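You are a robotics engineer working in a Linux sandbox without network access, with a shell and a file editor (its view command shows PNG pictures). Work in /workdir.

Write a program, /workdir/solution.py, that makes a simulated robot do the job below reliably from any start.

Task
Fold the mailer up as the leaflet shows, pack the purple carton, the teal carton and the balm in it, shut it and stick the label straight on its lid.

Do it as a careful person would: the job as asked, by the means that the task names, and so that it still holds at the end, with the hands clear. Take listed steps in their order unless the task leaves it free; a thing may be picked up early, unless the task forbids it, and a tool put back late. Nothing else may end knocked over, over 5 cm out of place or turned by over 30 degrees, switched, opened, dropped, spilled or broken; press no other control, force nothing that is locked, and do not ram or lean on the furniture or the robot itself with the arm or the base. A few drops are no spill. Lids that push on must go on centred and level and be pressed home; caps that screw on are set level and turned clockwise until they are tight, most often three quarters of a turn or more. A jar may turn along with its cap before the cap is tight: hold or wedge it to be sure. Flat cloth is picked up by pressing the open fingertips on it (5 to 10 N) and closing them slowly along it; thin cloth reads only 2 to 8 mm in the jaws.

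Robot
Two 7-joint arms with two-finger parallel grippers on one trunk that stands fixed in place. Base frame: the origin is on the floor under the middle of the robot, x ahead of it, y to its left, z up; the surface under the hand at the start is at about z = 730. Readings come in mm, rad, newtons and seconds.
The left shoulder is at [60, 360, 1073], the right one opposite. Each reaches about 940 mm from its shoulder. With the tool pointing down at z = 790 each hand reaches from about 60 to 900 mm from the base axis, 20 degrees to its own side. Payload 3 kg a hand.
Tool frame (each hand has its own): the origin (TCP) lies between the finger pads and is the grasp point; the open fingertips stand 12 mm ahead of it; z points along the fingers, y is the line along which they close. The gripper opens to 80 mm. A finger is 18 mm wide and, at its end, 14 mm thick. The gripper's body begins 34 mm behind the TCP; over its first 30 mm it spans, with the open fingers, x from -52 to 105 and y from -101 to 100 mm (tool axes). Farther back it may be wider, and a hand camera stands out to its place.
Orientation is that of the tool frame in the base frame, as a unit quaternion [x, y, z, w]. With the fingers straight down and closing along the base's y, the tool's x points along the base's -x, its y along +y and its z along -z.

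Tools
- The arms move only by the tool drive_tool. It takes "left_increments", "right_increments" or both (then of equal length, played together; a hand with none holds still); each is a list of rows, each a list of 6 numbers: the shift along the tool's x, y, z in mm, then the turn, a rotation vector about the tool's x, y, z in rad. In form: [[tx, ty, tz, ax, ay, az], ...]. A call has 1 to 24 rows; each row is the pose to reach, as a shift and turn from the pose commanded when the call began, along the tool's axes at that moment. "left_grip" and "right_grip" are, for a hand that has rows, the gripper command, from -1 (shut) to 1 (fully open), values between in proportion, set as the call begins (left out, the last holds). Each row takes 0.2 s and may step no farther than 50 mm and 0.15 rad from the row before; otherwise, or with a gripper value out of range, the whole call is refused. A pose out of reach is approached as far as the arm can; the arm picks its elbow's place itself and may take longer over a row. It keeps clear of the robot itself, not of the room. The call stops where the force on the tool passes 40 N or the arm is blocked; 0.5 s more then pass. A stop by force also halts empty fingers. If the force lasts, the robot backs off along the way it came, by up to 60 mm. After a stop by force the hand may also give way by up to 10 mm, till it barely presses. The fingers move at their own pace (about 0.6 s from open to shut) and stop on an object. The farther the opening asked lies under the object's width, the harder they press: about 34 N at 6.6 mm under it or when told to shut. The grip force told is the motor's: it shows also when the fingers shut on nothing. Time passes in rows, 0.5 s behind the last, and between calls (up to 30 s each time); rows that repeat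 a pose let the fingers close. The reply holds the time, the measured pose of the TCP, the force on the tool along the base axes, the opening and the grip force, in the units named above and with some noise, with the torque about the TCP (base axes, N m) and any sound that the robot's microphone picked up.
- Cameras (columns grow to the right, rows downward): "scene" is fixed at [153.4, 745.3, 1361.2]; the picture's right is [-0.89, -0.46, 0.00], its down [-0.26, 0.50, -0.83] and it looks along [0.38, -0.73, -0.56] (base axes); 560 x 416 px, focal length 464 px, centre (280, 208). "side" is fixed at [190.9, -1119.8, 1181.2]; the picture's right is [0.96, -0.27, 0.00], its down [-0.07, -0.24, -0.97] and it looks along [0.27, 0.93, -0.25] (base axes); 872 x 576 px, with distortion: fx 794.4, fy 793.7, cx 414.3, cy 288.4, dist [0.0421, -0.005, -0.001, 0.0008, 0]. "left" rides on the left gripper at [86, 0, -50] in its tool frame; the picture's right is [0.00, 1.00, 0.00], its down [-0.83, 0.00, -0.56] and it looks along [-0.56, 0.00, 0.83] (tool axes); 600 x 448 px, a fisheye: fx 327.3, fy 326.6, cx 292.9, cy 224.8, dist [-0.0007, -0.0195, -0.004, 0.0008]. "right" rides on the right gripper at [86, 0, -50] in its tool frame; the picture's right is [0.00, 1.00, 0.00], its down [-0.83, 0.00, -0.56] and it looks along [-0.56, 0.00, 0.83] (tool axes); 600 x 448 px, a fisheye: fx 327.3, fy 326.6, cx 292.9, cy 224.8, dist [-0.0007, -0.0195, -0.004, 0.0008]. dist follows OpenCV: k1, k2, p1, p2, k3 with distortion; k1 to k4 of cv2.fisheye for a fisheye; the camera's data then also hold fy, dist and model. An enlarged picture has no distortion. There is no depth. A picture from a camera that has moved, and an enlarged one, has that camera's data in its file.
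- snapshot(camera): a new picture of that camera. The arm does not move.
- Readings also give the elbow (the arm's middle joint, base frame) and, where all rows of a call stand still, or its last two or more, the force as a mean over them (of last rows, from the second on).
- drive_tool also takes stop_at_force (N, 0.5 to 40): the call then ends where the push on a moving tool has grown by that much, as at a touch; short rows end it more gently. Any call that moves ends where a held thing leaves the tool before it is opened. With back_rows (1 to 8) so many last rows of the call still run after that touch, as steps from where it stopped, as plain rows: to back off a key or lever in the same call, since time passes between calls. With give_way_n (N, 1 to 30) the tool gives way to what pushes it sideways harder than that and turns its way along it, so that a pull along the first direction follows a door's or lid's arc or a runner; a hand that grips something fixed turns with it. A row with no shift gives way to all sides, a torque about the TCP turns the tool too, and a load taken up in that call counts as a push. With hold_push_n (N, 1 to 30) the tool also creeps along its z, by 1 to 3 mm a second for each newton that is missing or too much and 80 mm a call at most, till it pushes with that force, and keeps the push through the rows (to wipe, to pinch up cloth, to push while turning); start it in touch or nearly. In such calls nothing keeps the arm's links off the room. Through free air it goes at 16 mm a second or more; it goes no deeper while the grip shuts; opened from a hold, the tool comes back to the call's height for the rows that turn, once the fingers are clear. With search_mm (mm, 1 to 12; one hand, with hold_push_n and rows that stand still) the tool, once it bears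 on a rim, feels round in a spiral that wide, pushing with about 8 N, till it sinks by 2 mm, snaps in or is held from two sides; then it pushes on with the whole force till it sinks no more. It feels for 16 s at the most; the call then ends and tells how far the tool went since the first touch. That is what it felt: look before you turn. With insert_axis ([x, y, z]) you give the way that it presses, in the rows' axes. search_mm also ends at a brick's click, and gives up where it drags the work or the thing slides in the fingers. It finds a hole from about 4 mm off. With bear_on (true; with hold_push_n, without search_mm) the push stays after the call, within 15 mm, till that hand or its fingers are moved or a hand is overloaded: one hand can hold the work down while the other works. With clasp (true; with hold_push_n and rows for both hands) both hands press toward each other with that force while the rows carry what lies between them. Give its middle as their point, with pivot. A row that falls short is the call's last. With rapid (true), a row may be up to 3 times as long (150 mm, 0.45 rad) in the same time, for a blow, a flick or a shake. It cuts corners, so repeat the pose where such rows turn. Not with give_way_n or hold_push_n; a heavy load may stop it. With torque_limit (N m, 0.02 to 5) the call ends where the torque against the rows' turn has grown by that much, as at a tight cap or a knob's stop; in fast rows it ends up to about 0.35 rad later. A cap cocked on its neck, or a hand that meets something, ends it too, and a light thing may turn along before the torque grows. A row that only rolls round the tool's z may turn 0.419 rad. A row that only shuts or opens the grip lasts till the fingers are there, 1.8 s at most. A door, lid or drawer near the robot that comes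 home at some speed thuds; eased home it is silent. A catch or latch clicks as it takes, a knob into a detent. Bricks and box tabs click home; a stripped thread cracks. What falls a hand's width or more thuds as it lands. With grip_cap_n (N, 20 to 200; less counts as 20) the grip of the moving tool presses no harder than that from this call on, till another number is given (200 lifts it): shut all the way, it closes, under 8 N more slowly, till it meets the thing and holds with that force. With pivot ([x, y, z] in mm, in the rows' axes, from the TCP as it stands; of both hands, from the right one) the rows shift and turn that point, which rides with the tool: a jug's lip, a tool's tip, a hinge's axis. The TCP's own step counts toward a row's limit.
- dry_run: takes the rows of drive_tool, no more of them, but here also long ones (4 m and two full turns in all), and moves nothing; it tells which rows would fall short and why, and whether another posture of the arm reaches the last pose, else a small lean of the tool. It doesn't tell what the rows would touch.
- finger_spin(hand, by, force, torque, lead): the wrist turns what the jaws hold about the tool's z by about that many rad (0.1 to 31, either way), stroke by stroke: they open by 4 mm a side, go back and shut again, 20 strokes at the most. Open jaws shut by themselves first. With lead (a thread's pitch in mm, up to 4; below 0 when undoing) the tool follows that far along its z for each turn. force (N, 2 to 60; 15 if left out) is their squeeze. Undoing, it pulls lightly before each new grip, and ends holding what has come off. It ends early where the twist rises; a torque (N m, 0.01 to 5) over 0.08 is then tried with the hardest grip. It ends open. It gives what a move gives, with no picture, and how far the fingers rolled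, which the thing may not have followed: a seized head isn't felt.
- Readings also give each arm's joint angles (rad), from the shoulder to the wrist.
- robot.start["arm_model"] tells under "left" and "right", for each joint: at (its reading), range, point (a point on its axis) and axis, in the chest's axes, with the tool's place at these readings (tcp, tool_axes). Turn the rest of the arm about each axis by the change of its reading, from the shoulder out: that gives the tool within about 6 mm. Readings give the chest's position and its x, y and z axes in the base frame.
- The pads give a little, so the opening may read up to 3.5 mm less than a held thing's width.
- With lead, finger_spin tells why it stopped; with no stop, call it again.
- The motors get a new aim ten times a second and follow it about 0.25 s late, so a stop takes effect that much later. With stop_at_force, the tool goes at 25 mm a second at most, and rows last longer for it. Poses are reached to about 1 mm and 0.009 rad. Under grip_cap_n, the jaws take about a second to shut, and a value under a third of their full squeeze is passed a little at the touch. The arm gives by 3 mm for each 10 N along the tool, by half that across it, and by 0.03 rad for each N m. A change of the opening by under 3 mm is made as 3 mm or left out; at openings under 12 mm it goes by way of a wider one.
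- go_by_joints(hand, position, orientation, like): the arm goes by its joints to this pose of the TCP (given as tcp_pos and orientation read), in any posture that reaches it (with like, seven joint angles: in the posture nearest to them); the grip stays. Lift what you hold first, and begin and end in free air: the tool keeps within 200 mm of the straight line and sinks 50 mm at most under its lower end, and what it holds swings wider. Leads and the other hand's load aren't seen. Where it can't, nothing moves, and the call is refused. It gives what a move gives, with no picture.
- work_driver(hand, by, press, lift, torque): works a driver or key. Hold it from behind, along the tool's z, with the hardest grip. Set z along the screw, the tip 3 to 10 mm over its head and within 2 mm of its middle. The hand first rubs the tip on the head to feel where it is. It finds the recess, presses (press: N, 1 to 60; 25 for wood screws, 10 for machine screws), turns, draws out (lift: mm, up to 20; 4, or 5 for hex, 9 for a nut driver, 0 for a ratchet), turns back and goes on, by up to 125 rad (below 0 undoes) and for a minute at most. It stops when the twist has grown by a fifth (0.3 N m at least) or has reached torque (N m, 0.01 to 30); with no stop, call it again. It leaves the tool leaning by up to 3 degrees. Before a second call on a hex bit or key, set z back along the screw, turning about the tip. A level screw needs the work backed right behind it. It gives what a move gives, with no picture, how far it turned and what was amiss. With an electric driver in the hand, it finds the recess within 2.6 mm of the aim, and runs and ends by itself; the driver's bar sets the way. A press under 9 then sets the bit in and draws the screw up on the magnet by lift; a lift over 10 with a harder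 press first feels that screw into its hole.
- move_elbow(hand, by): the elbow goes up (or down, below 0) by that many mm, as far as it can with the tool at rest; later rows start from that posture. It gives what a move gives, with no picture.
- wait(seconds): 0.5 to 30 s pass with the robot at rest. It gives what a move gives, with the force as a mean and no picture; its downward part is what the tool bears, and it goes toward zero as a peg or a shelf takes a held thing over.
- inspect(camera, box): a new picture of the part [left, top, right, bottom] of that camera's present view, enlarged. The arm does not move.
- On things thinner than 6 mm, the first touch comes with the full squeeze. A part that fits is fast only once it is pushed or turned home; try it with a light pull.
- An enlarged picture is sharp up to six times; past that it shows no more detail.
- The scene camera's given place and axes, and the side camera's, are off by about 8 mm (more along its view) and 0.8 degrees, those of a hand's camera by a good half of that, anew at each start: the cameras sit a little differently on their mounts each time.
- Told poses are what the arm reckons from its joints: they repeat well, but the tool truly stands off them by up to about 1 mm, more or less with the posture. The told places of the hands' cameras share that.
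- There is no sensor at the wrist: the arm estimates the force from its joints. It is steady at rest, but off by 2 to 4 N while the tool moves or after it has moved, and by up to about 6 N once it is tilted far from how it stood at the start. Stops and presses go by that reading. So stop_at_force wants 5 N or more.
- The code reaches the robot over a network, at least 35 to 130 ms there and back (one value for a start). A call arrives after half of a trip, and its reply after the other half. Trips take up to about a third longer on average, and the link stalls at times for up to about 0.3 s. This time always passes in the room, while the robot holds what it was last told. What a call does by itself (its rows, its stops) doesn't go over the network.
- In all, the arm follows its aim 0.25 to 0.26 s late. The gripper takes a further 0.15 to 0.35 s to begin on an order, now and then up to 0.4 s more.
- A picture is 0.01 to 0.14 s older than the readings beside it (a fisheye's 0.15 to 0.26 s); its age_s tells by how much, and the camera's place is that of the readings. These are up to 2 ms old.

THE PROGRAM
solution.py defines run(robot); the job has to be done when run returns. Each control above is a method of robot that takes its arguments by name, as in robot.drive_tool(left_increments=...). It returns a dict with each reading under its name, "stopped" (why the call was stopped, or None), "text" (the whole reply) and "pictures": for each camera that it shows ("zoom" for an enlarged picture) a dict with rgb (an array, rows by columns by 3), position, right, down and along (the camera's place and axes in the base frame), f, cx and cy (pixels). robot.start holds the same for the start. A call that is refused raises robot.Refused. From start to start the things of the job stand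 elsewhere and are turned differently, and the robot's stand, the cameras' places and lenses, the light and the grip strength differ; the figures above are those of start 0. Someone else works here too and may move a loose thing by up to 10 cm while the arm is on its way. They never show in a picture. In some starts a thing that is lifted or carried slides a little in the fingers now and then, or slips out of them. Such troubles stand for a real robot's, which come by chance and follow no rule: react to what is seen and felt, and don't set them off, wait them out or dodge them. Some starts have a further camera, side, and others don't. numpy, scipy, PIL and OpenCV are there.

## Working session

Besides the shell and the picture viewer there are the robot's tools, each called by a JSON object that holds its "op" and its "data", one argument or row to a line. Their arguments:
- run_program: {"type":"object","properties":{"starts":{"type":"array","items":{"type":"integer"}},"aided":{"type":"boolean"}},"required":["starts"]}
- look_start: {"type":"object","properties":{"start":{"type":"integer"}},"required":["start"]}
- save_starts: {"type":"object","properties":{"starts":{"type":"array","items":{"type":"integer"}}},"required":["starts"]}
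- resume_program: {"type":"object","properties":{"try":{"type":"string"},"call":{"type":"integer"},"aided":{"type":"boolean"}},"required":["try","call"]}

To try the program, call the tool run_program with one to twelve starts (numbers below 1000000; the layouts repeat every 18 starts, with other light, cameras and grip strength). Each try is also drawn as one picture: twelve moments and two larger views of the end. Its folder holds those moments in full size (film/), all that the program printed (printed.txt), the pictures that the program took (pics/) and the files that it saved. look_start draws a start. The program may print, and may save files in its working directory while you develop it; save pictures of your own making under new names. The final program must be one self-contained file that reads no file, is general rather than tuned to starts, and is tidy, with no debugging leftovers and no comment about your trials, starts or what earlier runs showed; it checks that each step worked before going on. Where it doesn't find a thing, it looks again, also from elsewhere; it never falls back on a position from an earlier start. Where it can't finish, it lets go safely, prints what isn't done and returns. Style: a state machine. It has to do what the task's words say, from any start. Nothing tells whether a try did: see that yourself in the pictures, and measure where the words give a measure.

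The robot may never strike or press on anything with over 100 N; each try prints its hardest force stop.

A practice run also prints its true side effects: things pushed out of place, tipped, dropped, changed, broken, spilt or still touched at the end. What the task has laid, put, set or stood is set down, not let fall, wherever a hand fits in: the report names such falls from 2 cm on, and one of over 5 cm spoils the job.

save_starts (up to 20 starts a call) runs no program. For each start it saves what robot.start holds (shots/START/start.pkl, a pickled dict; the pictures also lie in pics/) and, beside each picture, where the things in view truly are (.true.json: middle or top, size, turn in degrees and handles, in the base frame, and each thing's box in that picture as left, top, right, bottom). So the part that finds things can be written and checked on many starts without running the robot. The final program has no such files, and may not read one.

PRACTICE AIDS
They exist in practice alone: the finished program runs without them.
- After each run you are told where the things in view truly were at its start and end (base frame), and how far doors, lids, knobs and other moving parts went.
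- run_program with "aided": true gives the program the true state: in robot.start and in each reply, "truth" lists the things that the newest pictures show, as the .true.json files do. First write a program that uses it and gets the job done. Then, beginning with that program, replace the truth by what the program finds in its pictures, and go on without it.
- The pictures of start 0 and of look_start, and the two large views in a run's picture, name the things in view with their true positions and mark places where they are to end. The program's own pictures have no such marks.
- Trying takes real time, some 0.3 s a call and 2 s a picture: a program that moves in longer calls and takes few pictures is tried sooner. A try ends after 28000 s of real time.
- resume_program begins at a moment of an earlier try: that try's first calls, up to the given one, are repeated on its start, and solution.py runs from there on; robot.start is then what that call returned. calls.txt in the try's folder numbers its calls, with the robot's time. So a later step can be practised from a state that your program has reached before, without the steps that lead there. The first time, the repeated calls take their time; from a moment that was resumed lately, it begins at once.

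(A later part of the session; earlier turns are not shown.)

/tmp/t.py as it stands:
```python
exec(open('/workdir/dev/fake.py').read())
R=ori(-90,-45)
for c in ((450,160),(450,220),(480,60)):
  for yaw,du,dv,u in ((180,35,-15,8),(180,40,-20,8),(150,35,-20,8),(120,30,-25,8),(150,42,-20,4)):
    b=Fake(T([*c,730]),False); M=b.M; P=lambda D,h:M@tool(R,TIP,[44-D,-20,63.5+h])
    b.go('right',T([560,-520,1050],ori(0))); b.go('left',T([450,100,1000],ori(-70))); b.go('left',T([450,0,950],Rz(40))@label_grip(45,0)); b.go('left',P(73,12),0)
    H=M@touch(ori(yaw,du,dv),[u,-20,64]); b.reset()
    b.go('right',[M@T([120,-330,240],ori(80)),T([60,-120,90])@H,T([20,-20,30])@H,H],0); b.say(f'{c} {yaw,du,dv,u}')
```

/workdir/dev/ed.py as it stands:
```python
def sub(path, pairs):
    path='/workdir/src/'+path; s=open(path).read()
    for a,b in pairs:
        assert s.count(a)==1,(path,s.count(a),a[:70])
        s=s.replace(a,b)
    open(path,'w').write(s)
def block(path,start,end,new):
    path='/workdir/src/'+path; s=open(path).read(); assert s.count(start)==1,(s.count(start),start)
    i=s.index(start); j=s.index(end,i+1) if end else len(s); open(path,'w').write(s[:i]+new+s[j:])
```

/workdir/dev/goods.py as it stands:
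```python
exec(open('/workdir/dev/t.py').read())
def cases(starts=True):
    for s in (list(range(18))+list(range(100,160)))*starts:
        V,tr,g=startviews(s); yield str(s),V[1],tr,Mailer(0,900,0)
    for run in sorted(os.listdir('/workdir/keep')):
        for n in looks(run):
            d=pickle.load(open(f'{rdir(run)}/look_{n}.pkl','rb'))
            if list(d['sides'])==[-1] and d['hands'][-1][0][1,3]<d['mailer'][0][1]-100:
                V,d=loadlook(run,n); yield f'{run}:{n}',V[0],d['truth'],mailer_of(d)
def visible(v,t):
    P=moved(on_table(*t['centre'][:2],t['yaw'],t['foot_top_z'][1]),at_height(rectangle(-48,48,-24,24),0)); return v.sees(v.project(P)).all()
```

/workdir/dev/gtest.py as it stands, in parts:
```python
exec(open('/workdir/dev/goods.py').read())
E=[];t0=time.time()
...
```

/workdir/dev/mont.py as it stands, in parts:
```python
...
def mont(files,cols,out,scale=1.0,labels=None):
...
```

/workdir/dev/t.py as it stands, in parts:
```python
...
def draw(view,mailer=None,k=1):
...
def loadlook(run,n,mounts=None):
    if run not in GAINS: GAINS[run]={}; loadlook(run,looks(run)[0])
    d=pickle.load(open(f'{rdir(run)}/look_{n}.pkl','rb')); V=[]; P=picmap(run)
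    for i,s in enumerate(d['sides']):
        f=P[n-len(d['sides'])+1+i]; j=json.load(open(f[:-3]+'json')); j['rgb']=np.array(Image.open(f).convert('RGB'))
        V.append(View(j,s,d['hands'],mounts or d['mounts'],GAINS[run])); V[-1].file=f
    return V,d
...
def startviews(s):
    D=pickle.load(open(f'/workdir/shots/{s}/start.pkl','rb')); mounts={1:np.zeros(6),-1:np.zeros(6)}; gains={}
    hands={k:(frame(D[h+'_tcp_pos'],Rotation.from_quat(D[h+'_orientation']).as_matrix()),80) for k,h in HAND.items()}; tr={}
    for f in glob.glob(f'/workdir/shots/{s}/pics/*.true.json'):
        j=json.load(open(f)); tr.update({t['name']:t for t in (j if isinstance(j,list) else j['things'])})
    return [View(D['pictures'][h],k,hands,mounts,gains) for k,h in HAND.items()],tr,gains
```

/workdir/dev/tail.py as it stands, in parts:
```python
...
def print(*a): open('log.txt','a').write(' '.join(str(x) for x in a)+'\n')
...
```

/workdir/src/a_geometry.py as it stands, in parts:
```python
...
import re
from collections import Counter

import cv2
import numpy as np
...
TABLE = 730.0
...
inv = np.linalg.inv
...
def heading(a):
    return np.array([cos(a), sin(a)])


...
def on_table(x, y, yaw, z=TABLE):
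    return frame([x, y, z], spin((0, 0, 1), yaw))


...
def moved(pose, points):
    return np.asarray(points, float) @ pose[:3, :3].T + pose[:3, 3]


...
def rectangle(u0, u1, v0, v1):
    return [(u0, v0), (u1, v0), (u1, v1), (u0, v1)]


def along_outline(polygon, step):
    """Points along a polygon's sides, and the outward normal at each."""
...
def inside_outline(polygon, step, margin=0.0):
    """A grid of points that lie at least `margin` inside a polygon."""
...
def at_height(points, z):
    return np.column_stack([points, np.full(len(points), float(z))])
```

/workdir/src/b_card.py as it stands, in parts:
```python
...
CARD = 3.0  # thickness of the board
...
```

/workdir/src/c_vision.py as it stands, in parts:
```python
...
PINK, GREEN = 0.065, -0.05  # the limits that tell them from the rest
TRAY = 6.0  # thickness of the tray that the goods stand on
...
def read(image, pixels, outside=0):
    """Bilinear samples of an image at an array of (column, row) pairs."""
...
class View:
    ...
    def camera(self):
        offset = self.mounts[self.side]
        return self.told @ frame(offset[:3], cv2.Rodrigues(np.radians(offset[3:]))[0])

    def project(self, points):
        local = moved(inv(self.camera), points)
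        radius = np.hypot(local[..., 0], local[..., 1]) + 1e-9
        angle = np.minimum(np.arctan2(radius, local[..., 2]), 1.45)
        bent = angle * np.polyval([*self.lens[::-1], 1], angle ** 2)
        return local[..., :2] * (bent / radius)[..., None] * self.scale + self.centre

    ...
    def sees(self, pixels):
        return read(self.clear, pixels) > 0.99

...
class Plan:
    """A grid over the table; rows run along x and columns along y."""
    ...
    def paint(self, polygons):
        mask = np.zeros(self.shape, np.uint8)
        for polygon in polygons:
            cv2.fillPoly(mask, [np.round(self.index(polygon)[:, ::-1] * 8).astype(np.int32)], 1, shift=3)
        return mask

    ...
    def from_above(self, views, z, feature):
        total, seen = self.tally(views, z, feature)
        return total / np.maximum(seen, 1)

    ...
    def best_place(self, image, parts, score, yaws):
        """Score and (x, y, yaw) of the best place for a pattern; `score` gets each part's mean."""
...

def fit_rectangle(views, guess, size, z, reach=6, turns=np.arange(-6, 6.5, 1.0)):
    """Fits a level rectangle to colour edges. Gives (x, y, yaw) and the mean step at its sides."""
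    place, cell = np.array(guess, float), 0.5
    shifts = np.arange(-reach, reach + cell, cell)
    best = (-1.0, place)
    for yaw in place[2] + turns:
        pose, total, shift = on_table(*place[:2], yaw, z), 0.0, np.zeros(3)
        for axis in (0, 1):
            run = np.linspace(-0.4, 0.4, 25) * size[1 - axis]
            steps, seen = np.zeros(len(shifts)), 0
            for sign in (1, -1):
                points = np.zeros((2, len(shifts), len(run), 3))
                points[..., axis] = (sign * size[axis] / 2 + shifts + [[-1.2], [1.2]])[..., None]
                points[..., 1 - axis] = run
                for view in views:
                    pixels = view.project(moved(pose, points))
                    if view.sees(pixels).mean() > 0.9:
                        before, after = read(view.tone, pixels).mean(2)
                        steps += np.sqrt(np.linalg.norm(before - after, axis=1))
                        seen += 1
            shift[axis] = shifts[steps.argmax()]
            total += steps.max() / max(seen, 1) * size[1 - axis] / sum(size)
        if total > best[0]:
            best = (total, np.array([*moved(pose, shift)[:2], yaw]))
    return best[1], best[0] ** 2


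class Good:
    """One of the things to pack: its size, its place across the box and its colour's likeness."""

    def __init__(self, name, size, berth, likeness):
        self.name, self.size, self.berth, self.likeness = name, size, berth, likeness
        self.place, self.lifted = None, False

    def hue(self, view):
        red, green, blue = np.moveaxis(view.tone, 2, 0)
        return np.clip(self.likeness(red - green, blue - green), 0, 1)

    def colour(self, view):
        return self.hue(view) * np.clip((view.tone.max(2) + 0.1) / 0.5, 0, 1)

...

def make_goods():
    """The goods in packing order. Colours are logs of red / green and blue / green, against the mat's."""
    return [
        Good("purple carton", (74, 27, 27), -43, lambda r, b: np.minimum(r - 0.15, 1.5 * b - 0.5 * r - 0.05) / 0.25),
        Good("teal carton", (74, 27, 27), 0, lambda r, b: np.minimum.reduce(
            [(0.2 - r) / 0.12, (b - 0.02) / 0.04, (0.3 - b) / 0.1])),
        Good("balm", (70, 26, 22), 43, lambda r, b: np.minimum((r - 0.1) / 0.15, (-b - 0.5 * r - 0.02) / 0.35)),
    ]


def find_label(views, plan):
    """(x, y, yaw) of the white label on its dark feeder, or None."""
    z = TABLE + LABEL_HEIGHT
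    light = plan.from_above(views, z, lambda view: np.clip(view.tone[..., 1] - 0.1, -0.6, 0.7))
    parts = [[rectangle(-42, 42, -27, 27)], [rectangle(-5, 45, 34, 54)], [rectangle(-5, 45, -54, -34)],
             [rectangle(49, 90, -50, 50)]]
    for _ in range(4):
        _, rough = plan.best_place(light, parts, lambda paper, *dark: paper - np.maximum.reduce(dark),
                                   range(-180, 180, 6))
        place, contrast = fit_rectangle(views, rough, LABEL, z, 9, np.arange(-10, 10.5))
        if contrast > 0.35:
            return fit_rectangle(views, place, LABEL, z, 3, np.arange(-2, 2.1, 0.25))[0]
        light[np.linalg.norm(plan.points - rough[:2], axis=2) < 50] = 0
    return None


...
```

```bash
cd /workdir && cat dev/mont.py && cat > /tmp/z.py <<'E'
exec(open('/workdir/dev/goods.py').read())
want=['0','3','100','102','108','109','113','126','129','140','089_start5:363','089_start5:416','089_start4:474','089_start4:477','089_start15:355','089_start8:356','089_start8:379','089_start7:326','089_start12:351','089_start5:360']
ims=[]
for name,v,tr,m in cases():
    if name in want:
        c=np.mean([tr[g.name]['centre'] for g in make_goods() if g.name in tr and np.hypot(*(m.place[:2]-tr[g.name]['centre'][:2]))>90],0)
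        p=v.project(c[None])[0]; d=np.linalg.norm(c-v.camera[:3,3]); r=int(90*330/d)
        im=np.clip(v.rgb[:,:,::-1],0,255).astype(np.uint8)
        im=cv2.getRectSubPix(im,(2*r,2*r),tuple(p)); im=cv2.resize(im,(300,300),interpolation=cv2.INTER_CUBIC)
        cv2.putText(im,name,(3,14),0,.5,(0,255,255),1); ims.append(im)
while len(ims)%5: ims.append(ims[0]*0)
cv2.imwrite('/workdir/v/a.png',np.vstack([np.hstack(ims[i:i+5]) for i in range(0,len(ims),5)]))
E
python /tmp/z.py
```

```text
import cv2,numpy as np,sys
def mont(files,cols,out,scale=1.0,labels=None):
    ims=[cv2.imread(f) if isinstance(f,str) else f for f in files]
    h=max(i.shape[0] for i in ims);w=max(i.shape[1] for i in ims)
    rows=(len(ims)+cols-1)//cols
    M=np.zeros((rows*h,cols*w,3),np.uint8)
    for k,i in enumerate(ims):
        y,x=k//cols*h,k%cols*w
        M[y:y+i.shape[0],x:x+i.shape[1]]=i
        if labels: cv2.putText(M,str(labels[k]),(x+5,y+20),0,0.6,(0,255,255),2)
    if scale!=1: M=cv2.resize(M,None,fx=scale,fy=scale,interpolation=cv2.INTER_AREA if scale<1 else cv2.INTER_CUBIC)
    cv2.imwrite(out,M)
if __name__=='__main__':
    mont(sys.argv[4:],int(sys.argv[2]),sys.argv[1],float(sys.argv[3]),[f.split('/')[-1][:-4] if 'shots' not in f else f.split('/')[1] for f in sys.argv[4:]])
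```

View /workdir/v/a.png

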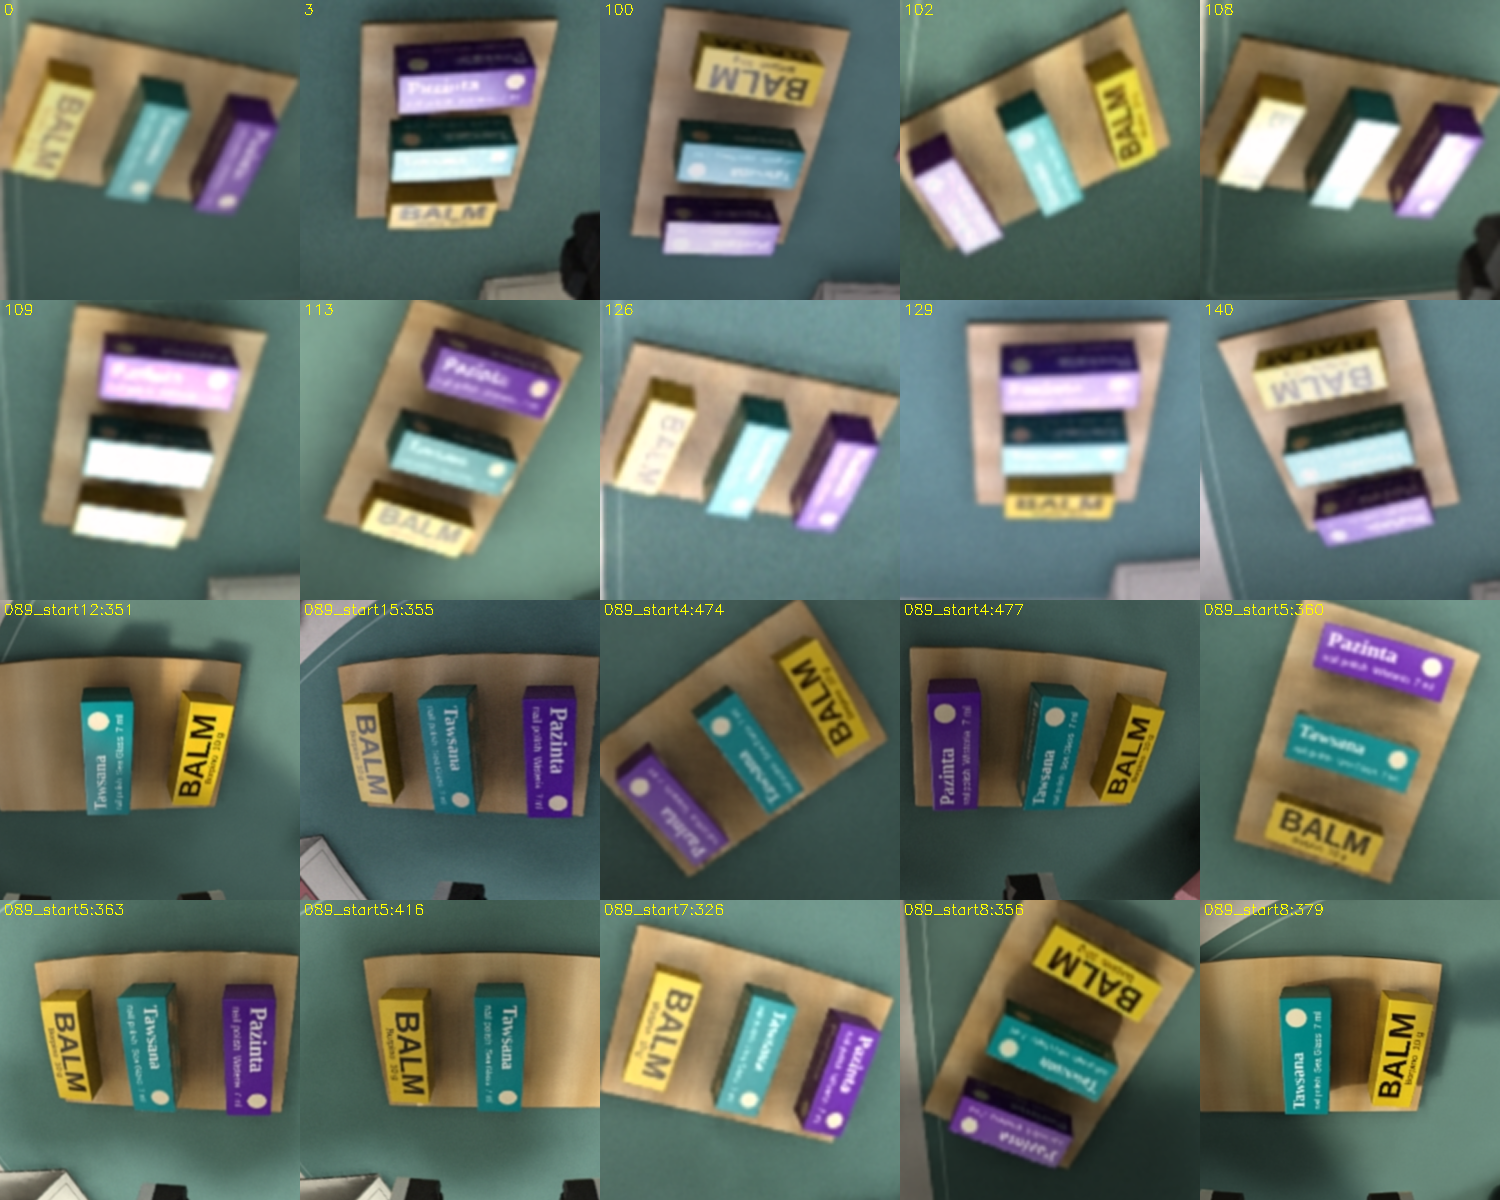

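```bash
cd /workdir && cp -r src bak/src_089 && cat > /tmp/e.py <<'E'
exec(open('dev/ed.py').read())
block('c_vision.py','def fit_rectangle(','def make_goods','''def fit_rectangle(views, guess, size, z, reach=6, turns=np.arange(-6, 6.5, 1.0)):
    """Fits a level rectangle, or a block with that top, to colour edges.

    Gives (x, y, yaw) and the mean step of colour at the edges.
    """
    place, cell = np.array(guess, float), 0.5
    shifts = np.arange(-reach, reach + cell, cell)
    best = (-1.0, place)
    for yaw in place[2] + turns:
        pose, total, shift = on_table(*place[:2], yaw, z), 0.0, np.zeros(3)
        for axis in (0, 1):
            steps = []
            for sign, view in product((1, -1), views):
                faces_camera = sign * (inv(pose) @ view.camera)[axis, 3] > size[axis] / 2 + 15
                for depth in (0, *size[2:] * bool(faces_camera)):
                    points = np.full((2, len(shifts), 25, 3), -float(depth))
                    points[..., axis] = (sign * size[axis] / 2 + shifts + [[-1.2], [1.2]])[..., None]
                    points[..., 1 - axis] = np.linspace(-0.4, 0.4, 25) * size[1 - axis]
                    pixels = view.project(moved(pose, points))
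                    if view.sees(pixels).mean() > 0.9:
                        before, after = read(view.tone, pixels)
                        steps.append(np.sqrt(np.linalg.norm(np.median(before - after, 1), axis=1)))
            if steps:
                shift[axis] = shifts[np.mean(steps, 0).argmax()]
                total += np.mean(steps, 0).max() * size[1 - axis] / sum(size[:2])
        if total > best[0]:
            best = (total, np.array([*moved(pose, shift)[:2], yaw]))
    return best[1], best[0] ** 2


class Good:
    """One of the things to pack: its size, its place across the box and its colour's likeness."""

    def __init__(self, name, size, berth, likeness):
        self.name, self.size, self.berth, self.likeness = name, size, berth, likeness
        self.place, self.top, self.lifted = None, None, False

    def hue(self, view):
        red, green, blue = np.moveaxis(view.tone, 2, 0)
        return np.clip(self.likeness(red - green, blue - green), 0, 1)

    def outline(self, margin=0):
        u, v = np.array(self.size[:2]) / 2 + margin
        return rectangle(-u, u, -v, v)

    def find(self, views, plan, mailer):
        """Looks for a block of its colour and size beside the mailer; tells whether there is one."""
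        top = TABLE + TRAY + self.size[2]
        colour = plan.from_above(views, top, self.hue)
        colour *= 1 - plan.paint([moved(mailer.pose, at_height(rectangle(-70, 70, -100, 100), 0))])
        for _ in range(4):
            likeness, self.place = plan.best_place(colour, [[self.outline()], [self.outline(12)]], np.subtract,
                                                   range(-90, 90, 6))
            self.score = likeness
            if likeness < 0.17:
                break
            around = moved(on_table(*self.place), at_height(along_outline(self.outline(6), 5)[0], 0))
            on_mat = np.mean(read(views[-1].chroma, views[-1].project(around)) < GREEN) > 0.85
            self.top = top - TRAY * on_mat
            if self.shows(views, 12) and self.shows(views, 3):
                return True
            colour[np.linalg.norm(plan.points - self.place[:2], axis=2) < 40] = 0
        return False

    def shows(self, views, reach):
        """Whether its edges show within reach of its place, which they correct."""
        self.place, contrast = fit_rectangle(views, self.place, self.size, self.top, reach)
        self.contrast = contrast
        return contrast > CMIN

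    def lies_in(self, views, mailer):
        """Whether its colour shows within the box."""
        spots = inside_outline(rectangle(-55, 55, -85, 85), 2)
        spots = moved(mailer.pose, at_height(spots, CARD + self.size[2]))
        self.score = max(read(self.hue(view), view.project(spots)).sum() * 4 for view in views) / np.prod(self.size[:2])
        return self.score > 0.35


CMIN = 0.1
''')
sub('a_geometry.py',[("from collections import Counter\n","from collections import Counter\nfrom itertools import product\n")])
E
python /tmp/e.py && cat > dev/gtest.py <<'E'
exec(open('/workdir/dev/goods.py').read())
E=[];t0=time.time();rng=np.random.default_rng(0);N=[]
for name,v,tr,m in cases('-r' not in sys.argv):
    for g in make_goods():
        t=tr.get(g.name); close=v.camera[2,3]<TABLE+250; g.contrast=0
        plan=Plan(300,950,-480,350,3)
        inbox=t and np.hypot(*(m.place[:2]-t['centre'][:2]))<90
        if close:
            if not t or np.hypot(*(v.camera[:2,3]-t['centre'][:2]))>120 or inbox: continue
            g.top=t['foot_top_z'][1]; g.score=1
            for k in range(6):
                g.place=np.array([*t['centre'][:2]+rng.uniform(20,100)*heading(rng.uniform(0,360)),t['yaw']]); g.shows([v],7)
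                if min(np.hypot(*(g.place[:2]-tr[o.name]['centre'][:2])) for o in make_goods() if o.name in tr)>12: N.append(g.contrast)
            g.place=np.array([*t['centre'][:2],t['yaw']])+rng.uniform(-2,2,3); ok=g.shows([v],7)
        else: ok=g.find([v],plan,m)
        sc='%.2f c%.2f'%(g.score,g.contrast)
        if not t or inbox:
            if ok: print('FALSE',name,g.name,sc,g.place)
            continue
        if not visible(v,t):
            if ok and np.hypot(*(g.place[:2]-t['centre'][:2]))>40: print('FALSE2',name,g.name,sc,g.place,t['centre'])
            continue
        if not ok: print('MISS',name,g.name,sc,end='; '); continue
        e=moved(inv(on_table(*t['centre'][:2],t['yaw'])),[*g.place[:2],0])[:2]; a=(g.place[2]-t['yaw']+90)%180-90
        E.append((':' in name,close,*e,a,g.score,g.contrast))
        lim=(3,3) if ':' in name else (15,12)
        if abs(e[0])>lim[0] or abs(e[1])>lim[1] or abs(a)>4 or abs(g.top-t['foot_top_z'][1])>2: print('OFF',name,close,g.name,sc,e,'%.1f'%a,g.top,t['foot_top_z'])
E=np.array(E)
for k,sel in(('start',E[:,0]==0),('far',(E[:,0]==1)&(E[:,1]==0)),('close',E[:,1]==1)):
    if sel.any(): print('\n',k,sel.sum(),'mean',E[sel,2:5].mean(0),'sd',E[sel,2:5].std(0),'min score %.2f'%E[sel,5].min(),'contrast',100*np.percentile(E[sel,6],[0,5,50,100]))
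print('neg',100*np.percentile(N,[0,25,50,75,90,100]),time.time()-t0)
E
python dev/gtest.py
```

```text
OFF 0 False balm 0.23 c0.39 [-6.4 -7.3] -6.0 758.0 [736.0, 758.0]
OFF 1 False balm 0.25 c0.63 [ 0. 24.] 2.0 758.0 [736.0, 758.0]
OFF 2 False purple carton 0.35 c0.57 [ 11.5 -19.9] -3.0 763.0 [736.0, 763.0]
OFF 3 False purple carton 0.36 c0.40 [-0.7 30.6] -3.0 763.0 [736.0, 763.0]
MISS 3 teal carton 0.04 c0.00; OFF 3 False balm 0.40 c0.69 [-2.5 31.5] 2.0 758.0 [736.0, 758.0]
OFF 6 False purple carton 0.48 c0.49 [-0.3 16.2] -2.0 763.0 [736.0, 763.0]
OFF 10 False purple carton 0.35 c0.19 [ 53.3 -40.3] -10.0 763.0 [736.0, 763.0]
FALSE2 10 teal carton 0.33 c0.26 [ 562.5 -450.5  -90. ] [662.0, -8.0, 749.0]
FALSE2 10 balm 0.19 c0.34 [ 613.7 -299.2  -89. ] [606.0, -2.0, 747.0]
OFF 15 False balm 0.30 c0.52 [-28.5  30.8] 3.0 758.0 [736.0, 758.0]
OFF 17 False purple carton 0.35 c0.57 [18.9  3.7] 0.0 763.0 [736.0, 763.0]
OFF 100 False purple carton 0.30 c0.62 [  9.3 -26.5] -2.0 763.0 [736.0, 763.0]
MISS 102 purple carton 0.16 c0.00; OFF 104 False purple carton 0.38 c0.61 [  2.3 -30.8] -3.0 763.0 [736.0, 763.0]
OFF 105 False purple carton 0.32 c0.32 [-2.4 -0.1] 11.0 763.0 [736.0, 763.0]
OFF 105 False balm 0.38 c0.44 [-15.5  24.3] 3.0 758.0 [736.0, 758.0]
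OFF 108 False purple carton 0.19 c0.17 [-31.9  -0. ] 48.0 763.0 [736.0, 763.0]
MISS 108 teal carton 0.05 c0.00; OFF 108 False balm 0.23 c0.29 [-19.4 -28.1] -6.0 758.0 [736.0, 758.0]
MISS 109 teal carton 0.09 c0.00; OFF 109 False balm 0.28 c0.39 [-3.4 25.7] 8.0 758.0 [736.0, 758.0]
OFF 113 False balm 0.29 c0.57 [-4.7 26.9] 3.0 758.0 [736.0, 758.0]
OFF 114 False purple carton 0.48 c0.67 [ 7.5 17.7] -2.0 763.0 [736.0, 763.0]
MISS 118 teal carton 0.13 c0.00; OFF 119 False purple carton 0.40 c0.56 [  9.2 -14.7] -1.0 763.0 [736.0, 763.0]
OFF 123 False teal carton 0.27 c0.65 [-17.4  33.5] 2.0 763.0 [736.0, 763.0]
OFF 123 False balm 0.37 c0.43 [-17.6  31.8] 3.0 758.0 [736.0, 758.0]
OFF 125 False purple carton 0.47 c0.52 [-0.7 12.9] 0.0 763.0 [736.0, 763.0]
MISS 126 teal carton 0.06 c0.00; OFF 126 False balm 0.18 c0.36 [-9.3 -1.2] -6.0 758.0 [736.0, 758.0]
OFF 127 False purple carton 0.37 c0.36 [-4.3 35. ] -1.0 763.0 [736.0, 763.0]
OFF 127 False balm 0.37 c0.54 [ 6.9 28.9] 4.0 758.0 [736.0, 758.0]
OFF 128 False purple carton 0.37 c0.29 [ -7.8 -23.9] -4.0 763.0 [736.0, 763.0]
OFF 129 False purple carton 0.37 c0.32 [ 9.  18.6] -5.0 763.0 [736.0, 763.0]
OFF 129 False teal carton 0.35 c0.81 [10.1 36.9] 0.0 763.0 [736.0, 763.0]
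OFF 129 False balm 0.36 c0.46 [ 3.1 35.6] 1.0 758.0 [736.0, 758.0]
OFF 133 False balm 0.24 c0.34 [-16.   -9.5] -8.0 758.0 [736.0, 758.0]
OFF 140 False purple carton 0.32 c0.52 [ -3.4 -33.4] -2.0 763.0 [736.0, 763.0]
MISS 140 teal carton 0.06 c0.00; OFF 140 False balm 0.26 c0.44 [ -3.  -30.8] 1.0 758.0 [736.0, 758.0]
OFF 142 False purple carton 0.36 c0.34 [18.  26.2] -1.0 763.0 [736.0, 763.0]
OFF 146 False balm 0.33 c0.56 [  8.6 -26.9] 2.0 758.0 [736.0, 758.0]
OFF 148 False purple carton 0.49 c0.58 [ 0.2 13.8] -1.0 763.0 [736.0, 763.0]
OFF 149 False teal carton 0.31 c0.70 [ 3.4 29.1] 1.0 763.0 [736.0, 763.0]
OFF 149 False balm 0.34 c0.57 [-6.7 26.1] 2.0 758.0 [736.0, 758.0]
OFF 151 False balm 0.33 c0.48 [-1.5 -2.7] -8.0 758.0 [736.0, 758.0]
OFF 159 False balm 0.28 c0.44 [-14.7  22.1] 3.0 758.0 [736.0, 758.0]
OFF 089_start15:352 False balm 0.47 c0.81 [9.4 1.7] -1.0 758.0 [736.0, 758.0]
OFF 089_start15:355 True teal carton 1.00 c0.64 [-0.4  3.1] -0.9 763.0 [736.0, 763.0]
OFF 089_start15:372 False balm 0.47 c0.80 [9.4 1.7] -1.0 758.0 [736.0, 758.0]
OFF 089_start15:375 True balm 1.00 c0.76 [0.8 3.5] -0.8 758.0 [736.0, 758.0]
OFF 089_start15:378 True balm 1.00 c0.84 [0.7 3.4] -0.9 758.0 [736.0, 758.0]
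OFF 089_start15:401 False balm 0.46 c0.71 [8.9 2.2] -1.0 758.0 [736.0, 758.0]
OFF 089_start15:404 True balm 1.00 c0.77 [0.4 3.1] -0.0 758.0 [736.0, 758.0]
OFF 089_start4:474 False purple carton 0.47 c0.57 [0.4 5.5] 0.0 763.0 [736.0, 763.0]
OFF 089_start4:474 False balm 0.50 c0.71 [-6.4  1.8] 1.0 758.0 [736.0, 758.0]
OFF 089_start4:497 False balm 0.50 c0.69 [-6.4  1.8] 0.0 758.0 [736.0, 758.0]
OFF 089_start4:517 False balm 0.49 c0.59 [-6.4  1.3] 0.0 758.0 [736.0, 758.0]
OFF 089_start5:360 False balm 0.47 c0.73 [-7.1  1.5] 0.0 758.0 [736.0, 758.0]
OFF 089_start5:387 False balm 0.47 c0.74 [8.4 1.5] 0.0 758.0 [736.0, 758.0]
OFF 089_start5:413 False balm 0.48 c0.71 [8.9 1.5] 0.0 758.0 [736.0, 758.0]
OFF 089_start5:429 False balm 0.48 c0.74 [8.4 1.5] -1.0 758.0 [736.0, 758.0]
OFF 089_start5:446 False balm 0.47 c0.73 [8.3 1.4] -1.0 758.0 [736.0, 758.0]
OFF 089_start5:462 False balm 0.47 c0.74 [-7.1  2. ] 0.0 758.0 [736.0, 758.0]
OFF 089_start5:479 False balm 0.47 c0.69 [8.4 1.5] 0.0 758.0 [736.0, 758.0]
OFF 089_start5:496 False balm 0.47 c0.71 [-7.2  1.6] -1.0 758.0 [736.0, 758.0]
OFF 089_start8:356 False teal carton 0.44 c1.02 [-7.4 -0.8] -1.0 763.0 [736.0, 763.0]
OFF 089_start8:376 False teal carton 0.42 c0.84 [-7.4 -0.8] -1.0 763.0 [736.0, 763.0]
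OFF 089_start8:379 True teal carton 1.00 c1.70 [-0.1 -3.1] 0.3 763.0 [736.0, 763.0]

 start 213 mean [ 0.3  2.1 -0. ] sd [ 7.4 11.2  3.9] min score 0.18 contrast [ 17.1  37.6  65.7 122.9]

 far 46 mean [ 0.3  0.7 -0.4] sd [4.7 1.2 0.9] min score 0.36 contrast [ 51.9  55.1  71.  111.6]

 close 47 mean [-0.3  1.2 -0.3] sd [1.1 1.9 0.7] min score 1.00 contrast [ 62.   63.5  84.3 170.2]
neg [  0.2   5.4  13.1  29.3  53.8 119.8] 80.55218410491943
```

```bash
cd /workdir && cat > /tmp/e.py <<'E'
exec(open('dev/ed.py').read())
sub('c_vision.py',[("steps.append(np.sqrt(np.linalg.norm(np.median(before - after, 1), axis=1)))","thirds = (before - after).reshape(len(shifts), 4, -1, 3).mean(2)\n                        steps.append(np.sqrt(np.linalg.norm(thirds, axis=2).min(1)))"),
("np.full((2, len(shifts), 25, 3)","np.full((2, len(shifts), 24, 3)"),("np.linspace(-0.4, 0.4, 25)","np.linspace(-0.45, 0.45, 24)"),
("colour = plan.from_above(views, top, self.hue)","colour = np.minimum(*(plan.from_above(views, z, self.hue) for z in (top, TABLE + TRAY)))"),
("self.shows(views, 12) and","self.shows(views, 6) and")])
E
python /tmp/e.py && python dev/gtest.py
```

```text
MISS 0 balm 0.13 c0.00; MISS 1 balm 0.09 c0.00; MISS 2 purple carton 0.17 c0.00; MISS 2 teal carton 0.12 c0.00; MISS 3 teal carton 0.00 c0.00; MISS 3 balm 0.06 c0.00; MISS 4 teal carton 0.00 c0.06; OFF 5 False teal carton 0.19 c0.17 [  2.4 -12.8] 13.0 763.0 [736.0, 763.0]
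MISS 7 teal carton 0.14 c0.00; OFF 10 False purple carton 0.27 c0.26 [ 16.4 -11.3] -1.0 763.0 [736.0, 763.0]
MISS 11 teal carton 0.11 c0.00; MISS 12 teal carton 0.10 c0.07; OFF 13 False teal carton 0.19 c0.20 [3.7 9.3] -14.0 763.0 [736.0, 763.0]
MISS 14 teal carton 0.10 c0.00; MISS 15 balm 0.15 c0.00; MISS 100 purple carton 0.04 c0.00; MISS 100 teal carton 0.07 c0.00; MISS 102 purple carton 0.05 c0.00; MISS 104 teal carton 0.14 c0.00; MISS 105 teal carton 0.02 c0.00; MISS 106 teal carton 0.03 c0.00; MISS 108 purple carton 0.06 c0.00; MISS 108 teal carton 0.01 c0.00; MISS 108 balm 0.04 c0.00; MISS 109 purple carton 0.12 c0.00; MISS 109 teal carton 0.02 c0.00; MISS 109 balm 0.01 c0.00; OFF 113 False teal carton 0.21 c0.13 [ 3.9 -9.1] 17.0 763.0 [736.0, 763.0]
MISS 113 balm 0.03 c0.00; MISS 116 purple carton 0.12 c0.00; MISS 118 teal carton 0.01 c0.00; OFF 122 False teal carton 0.18 c0.18 [ 91.3 -22.4] 75.0 763.0 [736.0, 763.0]
MISS 123 teal carton 0.07 c0.00; MISS 123 balm 0.03 c0.00; MISS 126 purple carton 0.07 c0.00; MISS 126 teal carton 0.04 c0.00; MISS 126 balm 0.01 c0.00; MISS 127 purple carton 0.10 c0.00; MISS 127 teal carton 0.06 c0.00; MISS 128 teal carton 0.11 c0.00; MISS 129 purple carton 0.04 c0.00; MISS 129 teal carton 0.05 c0.00; MISS 133 teal carton 0.12 c0.00; MISS 133 balm 0.09 c0.00; MISS 134 teal carton 0.10 c0.00; OFF 139 False teal carton 0.20 c0.22 [-2.9 10.2] -17.0 763.0 [736.0, 763.0]
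MISS 140 purple carton 0.17 c0.00; MISS 140 teal carton 0.00 c0.00; MISS 140 balm 0.04 c0.00; MISS 141 teal carton 0.15 c0.00; OFF 145 False teal carton 0.25 c0.12 [-63.3 153.1] -22.0 757.0 [736.0, 763.0]
MISS 146 teal carton 0.05 c0.00; MISS 146 balm 0.11 c0.00; MISS 149 teal carton 0.07 c0.00; MISS 149 balm 0.03 c0.00; MISS 150 teal carton 0.13 c0.00; MISS 151 teal carton 0.09 c0.00; OFF 152 False teal carton 0.31 c0.15 [ 15.8 149. ] -64.0 763.0 [736.0, 763.0]
MISS 154 teal carton 0.13 c0.00; MISS 155 teal carton 0.10 c0.00; MISS 159 balm 0.04 c0.00; OFF 089_start12:328 False teal carton 0.34 c0.23 [-12.1   0.2] 2.0 763.0 [736.0, 763.0]
OFF 089_start12:348 False teal carton 0.34 c0.22 [-13.8   0.2] 2.0 763.0 [736.0, 763.0]
OFF 089_start15:355 True teal carton 1.00 c0.50 [-0.4  3.1] -0.9 763.0 [736.0, 763.0]
OFF 089_start15:375 True balm 1.00 c0.52 [0.8 3. ] -0.8 758.0 [736.0, 758.0]
OFF 089_start15:378 True balm 1.00 c0.61 [1.2 3.4] -0.9 758.0 [736.0, 758.0]
OFF 089_start15:404 True balm 1.00 c0.53 [1.4 3.2] -1.0 758.0 [736.0, 758.0]
OFF 089_start4:474 False purple carton 0.35 c0.38 [-1.4  5.8] -1.0 763.0 [736.0, 763.0]
OFF 089_start5:366 True teal carton 1.00 c0.43 [-1.7  3.3] 0.4 763.0 [736.0, 763.0]
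OFF 089_start8:376 False teal carton 0.23 c0.52 [-7.6 -0.8] 1.0 763.0 [736.0, 763.0]

 start 167 mean [ 1.2  2.7 -0.2] sd [ 9.7 17.   8.2] min score 0.18 contrast [ 10.5  20.1  51.4 102.9]

 far 46 mean [-0.4  1.  -0. ] sd [3.1 1.2 0.6] min score 0.23 contrast [21.5 40.3 57.2 88.3]

 close 47 mean [-0.2  1.2 -0.5] sd [1.1 1.9 0.7] min score 1.00 contrast [ 43.5  48.9  65.6 127. ]
neg [ 0.2  2.7  4.9 11.7 20.4 41.8] 80.61324214935303
```

```bash
cd /workdir && cat > /tmp/e.py <<'E'
exec(open('dev/ed.py').read())
sub('c_vision.py',[("thirds = (","quarters = ("),("norm(thirds","norm(quarters"),
("np.mean(steps, 0).max() * size[1 - axis] / sum(size[:2])","np.mean(steps, 0).max() / 2"),("CMIN = 0.1","CMIN = 0.25")])
block('c_vision.py','    def find(self, views, plan, mailer):','    def lies_in','''    def find(self, view, plan, mailer):
        """Looks for a block of its colour and size beside the mailer; tells whether there is one."""
        top, hue = TABLE + TRAY + self.size[2], self.hue(view)
        colour = plan.from_above([view], top, self.hue)
        colour *= 1 - plan.paint([moved(mailer.pose, at_height(rectangle(-70, 70, -100, 100), 0))])

        def pixels(points, z):
            return view.project(moved(on_table(*self.place, z), at_height(points, 0)))

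        for _ in range(4):
            self.score, self.place = plan.best_place(colour, [[self.outline()], [self.outline(12)]], np.subtract,
                                            range(-90, 90, 6))
            colour[np.linalg.norm(plan.points - self.place[:2], axis=2) < 40] = 0
            on_mat = np.mean(read(view.chroma, pixels(along_outline(self.outline(6), 5)[0], top)) < GREEN) > 0.85
            self.top = top - TRAY * on_mat
            self.shows(view, 14)
            if self.shows(view, 4) and read(hue, pixels(inside_outline(self.outline(), 3), self.top)).mean() > 0.25:
                self.score = read(hue, pixels(inside_outline(self.outline(), 3), self.top)).mean()
                return True
        return False

    def shows(self, view, reach):
        """Whether its edges show within reach of its place, which they correct."""
        self.place, contrast = fit_rectangle([view], self.place, self.size, self.top, reach)
        self.contrast = contrast
        return contrast > CMIN

''')
E
python /tmp/e.py && sed -i 's/g.shows(\[v\],7)/g.shows(v,7)/g; s/g.find(\[v\]/g.find(v/' dev/gtest.py && python dev/gtest.py
```

```text
MISS 0 balm 0.03 c0.14; OFF 1 False balm 0.37 c0.33 [-1.5 24.6] 1.0 758.0 [736.0, 758.0]
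OFF 2 False purple carton 0.51 c0.27 [  2.  -19.6] -1.0 763.0 [736.0, 763.0]
MISS 3 purple carton 0.03 c0.08; MISS 3 teal carton 0.02 c0.01; OFF 3 False balm 0.63 c0.42 [ 0.6 32.5] 3.0 758.0 [736.0, 758.0]
MISS 10 purple carton 0.01 c0.14; MISS 15 balm 0.04 c0.24; MISS 100 purple carton 0.05 c0.50; OFF 102 False purple carton 0.34 c0.34 [18.6  5.7] -2.0 763.0 [736.0, 763.0]
OFF 104 False purple carton 0.60 c0.26 [-14.  -30.2] 0.0 763.0 [736.0, 763.0]
MISS 105 purple carton 0.02 c0.09; MISS 105 balm 0.04 c0.19; MISS 108 purple carton 0.06 c0.12; MISS 108 teal carton 0.03 c0.23; MISS 108 balm 0.10 c0.24; MISS 109 teal carton 0.03 c0.01; MISS 109 balm 0.03 c0.17; MISS 113 balm 0.05 c0.14; MISS 118 teal carton 0.01 c0.02; MISS 123 teal carton 0.06 c0.16; MISS 123 balm 0.02 c0.16; MISS 126 purple carton 0.05 c0.08; MISS 126 teal carton 0.04 c0.06; MISS 126 balm 0.01 c0.10; MISS 127 purple carton 0.04 c0.14; OFF 127 False balm 0.63 c0.34 [ 7.3 28.1] 1.0 758.0 [736.0, 758.0]
MISS 128 purple carton 0.06 c0.10; MISS 129 purple carton 0.03 c0.11; OFF 129 False teal carton 0.65 c0.52 [10.1 37. ] 1.0 763.0 [736.0, 763.0]
OFF 129 False balm 0.74 c0.28 [ 1.8 33.6] 1.0 758.0 [736.0, 758.0]
MISS 133 balm 0.03 c0.17; MISS 140 purple carton 0.04 c0.15; MISS 140 teal carton 0.02 c0.04; MISS 140 balm 0.02 c0.09; MISS 141 balm 0.03 c0.10; MISS 142 purple carton 0.01 c0.10; OFF 146 False balm 0.54 c0.28 [ 11.6 -26.8] 2.0 758.0 [736.0, 758.0]
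OFF 147 False purple carton 0.84 c0.26 [-9.8 23.9] 0.0 763.0 [736.0, 763.0]
MISS 149 teal carton 0.04 c0.06; OFF 149 False balm 0.51 c0.36 [ 7.1 27.1] 2.0 758.0 [736.0, 758.0]
MISS 151 balm 0.01 c0.15; MISS 159 balm 0.01 c0.18; MISS 089_start15:352 purple carton 0.00 c0.05; OFF 089_start15:355 True teal carton 1.00 c0.48 [-0.4  3.1] -0.9 763.0 [736.0, 763.0]
OFF 089_start15:375 True balm 1.00 c0.45 [0.9 3.5] -1.8 758.0 [736.0, 758.0]
OFF 089_start15:378 True balm 1.00 c0.61 [1.2 3.4] -0.9 758.0 [736.0, 758.0]
OFF 089_start15:404 True balm 1.00 c0.50 [1.4 3.2] -1.0 758.0 [736.0, 758.0]
OFF 089_start4:474 False purple carton 0.68 c0.35 [-1.4  6.2] -1.0 763.0 [736.0, 763.0]
OFF 089_start5:366 True teal carton 1.00 c0.41 [-1.6  3.4] -0.6 763.0 [736.0, 763.0]

 start 188 mean [ 1.1  1.7 -0.1] sd [4.6 7.5 0.9] min score 0.32 contrast [ 25.6  33.8  54.5 102. ]

 far 45 mean [ 0.2  0.9 -0.2] sd [1.1 1.3 0.4] min score 0.64 contrast [35.2 50.  57.1 84. ]

 close 47 mean [-0.2  1.2 -0.7] sd [1.1 1.9 0.6] min score 1.00 contrast [41.  45.7 62.5 99.5]
neg [ 0.3  3.2  5.9 12.3 21.3 40.1] 130.91438937187195
```

```bash
cd /workdir && cat > /tmp/z.py <<'E'
exec(open('/workdir/dev/goods.py').read())
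ims=[]
for run,n in(('089_start15',352),('089_start4',474),('089_start8',356)):
    V,d=loadlook(run,n); v=V[0]; im=draw(v); G=make_goods()
    h=np.dstack([G[0].hue(v),G[1].hue(v),G[2].hue(v)])
    print(v.camera[:3,3],[(g.name,d['truth'].get(g.name,{}).get('centre')) for g in G])
    ims+=[im,(h*255).astype(np.uint8)]
mont(ims,2,'/workdir/v/a.png')
P=[]
for s in range(18):
    V,tr,g=startviews(s); print(s,[(np.array(tr[g.name]['centre'][:2]).astype(int).tolist(),int(tr[g.name]['yaw'])) for g in make_goods() if g.name in tr], [(k,t['centre'][:2],t.get('yaw')) for k,t in tr.items() if k in('label','pink towel','mailer')])
E
python /tmp/z.py
```

```text
[ 553.8 -190.9 1077. ] [('purple carton', [611.0, -195.0, 749.0]), ('teal carton', [663.0, -218.0, 749.0]), ('balm', [714.0, -242.0, 747.0])]
[ 552.5 -167.1 1072.2] [('purple carton', [682.0, -126.0, 749.0]), ('teal carton', [646.0, -82.0, 749.0]), ('balm', [610.0, -39.0, 747.0])]
[ 552.7 -196.  1071.7] [('purple carton', [751.0, -213.0, 749.0]), ('teal carton', [700.0, -188.0, 749.0]), ('balm', [649.0, -163.0, 747.0])]
0 [([774, -134], -12), ([760, -189], -15), ([746, -244], -18)] [('mailer', [529.0, 147.0], -106.0), ('label', [410.0, -187.0], -76.0)]
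1 [([579, -269], 84), ([636, -277], 82), ([691, -285], 79)] [('mailer', [431.0, 87.0], -102.0), ('label', [369.0, -285.0], -120.0)]
2 [([748, -180], -102), ([693, -165], -105), ([639, -151], -108)] [('mailer', [456.0, 146.0], -96.0), ('label', [453.0, -208.0], -58.0), ('pink towel', [608.0, 485.0], None)]
3 [([654, -221], 93), ([711, -220], 91), ([767, -219], 88)] [('mailer', [537.0, 90.0], -95.0), ('label', [420.0, -307.0], -84.0)]
4 [([682, -126], -138), ([646, -82], -140), ([610, -39], -143)] [('mailer', [452.0, 220.0], 18.0), ('label', [395.0, -142.0], -112.0)]
5 [([555, -172], 75), ([610, -189], 73), ([663, -206], 70)] [('mailer', [439.0, 159.0], -68.0), ('label', [307.0, -256.0], -74.0)]
6 [([619, -205], -165), ([607, -149], -167), ([595, -95], -170)] [('mailer', [425.0, 130.0], -95.0), ('label', [328.0, -184.0], -98.0)]
7 [([702, -55], -11), ([689, -111], -13), ([677, -165], -16)] [('mailer', [431.0, 128.0], -104.0), ('label', [449.0, -166.0], -117.0)]
8 [([751, -213], -114), ([700, -188], -116), ([649, -163], -119)] [('mailer', [404.0, 192.0], -79.0), ('label', [370.0, -193.0], -63.0)]
9 [([651, -127], -143), ([619, -80], -145), ([587, -34], -148)] [('mailer', [472.0, 238.0], -53.0), ('label', [354.0, -116.0], -94.0)]
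10 [([719, -14], -94), ([662, -8], -96), ([606, -2], -99)] [('mailer', [491.0, 289.0], -101.0), ('label', [366.0, -79.0], -95.0)]
11 [([692, -166], -89), ([635, -164], -91), ([579, -163], -94)] [('mailer', [455.0, 212.0], -98.0), ('label', [354.0, -224.0], -71.0)]
12 [([752, -180], -146), ([722, -132], -148), ([693, -84], -151)] [('mailer', [495.0, 188.0], -66.0), ('label', [419.0, -147.0], -108.0)]
13 [([698, -30], -73), ([643, -45], -75), ([589, -60], -78)] [('mailer', [452.0, 232.0], -106.0), ('label', [372.0, -163.0], -82.0)]
14 [([698, -56], -72), ([643, -71], -75), ([589, -86], -78)] [('mailer', [461.0, 299.0], -52.0), ('label', [331.0, -57.0], -100.0)]
15 [([611, -195], 68), ([663, -218], 66), ([714, -242], 63)] [('mailer', [534.0, 110.0], -74.0), ('label', [411.0, -248.0], -93.0)]
16 [([751, -235], 143), ([787, -191], 141), ([822, -147], 138)] [('mailer', [541.0, 50.0], -76.0), ('label', [527.0, -254.0], -77.0)]
17 [([672, -160], -152), ([647, -109], -154), ([622, -58], -157)] [('mailer', [495.0, 203.0], -117.0), ('label', [383.0, -168.0], -62.0)]
```

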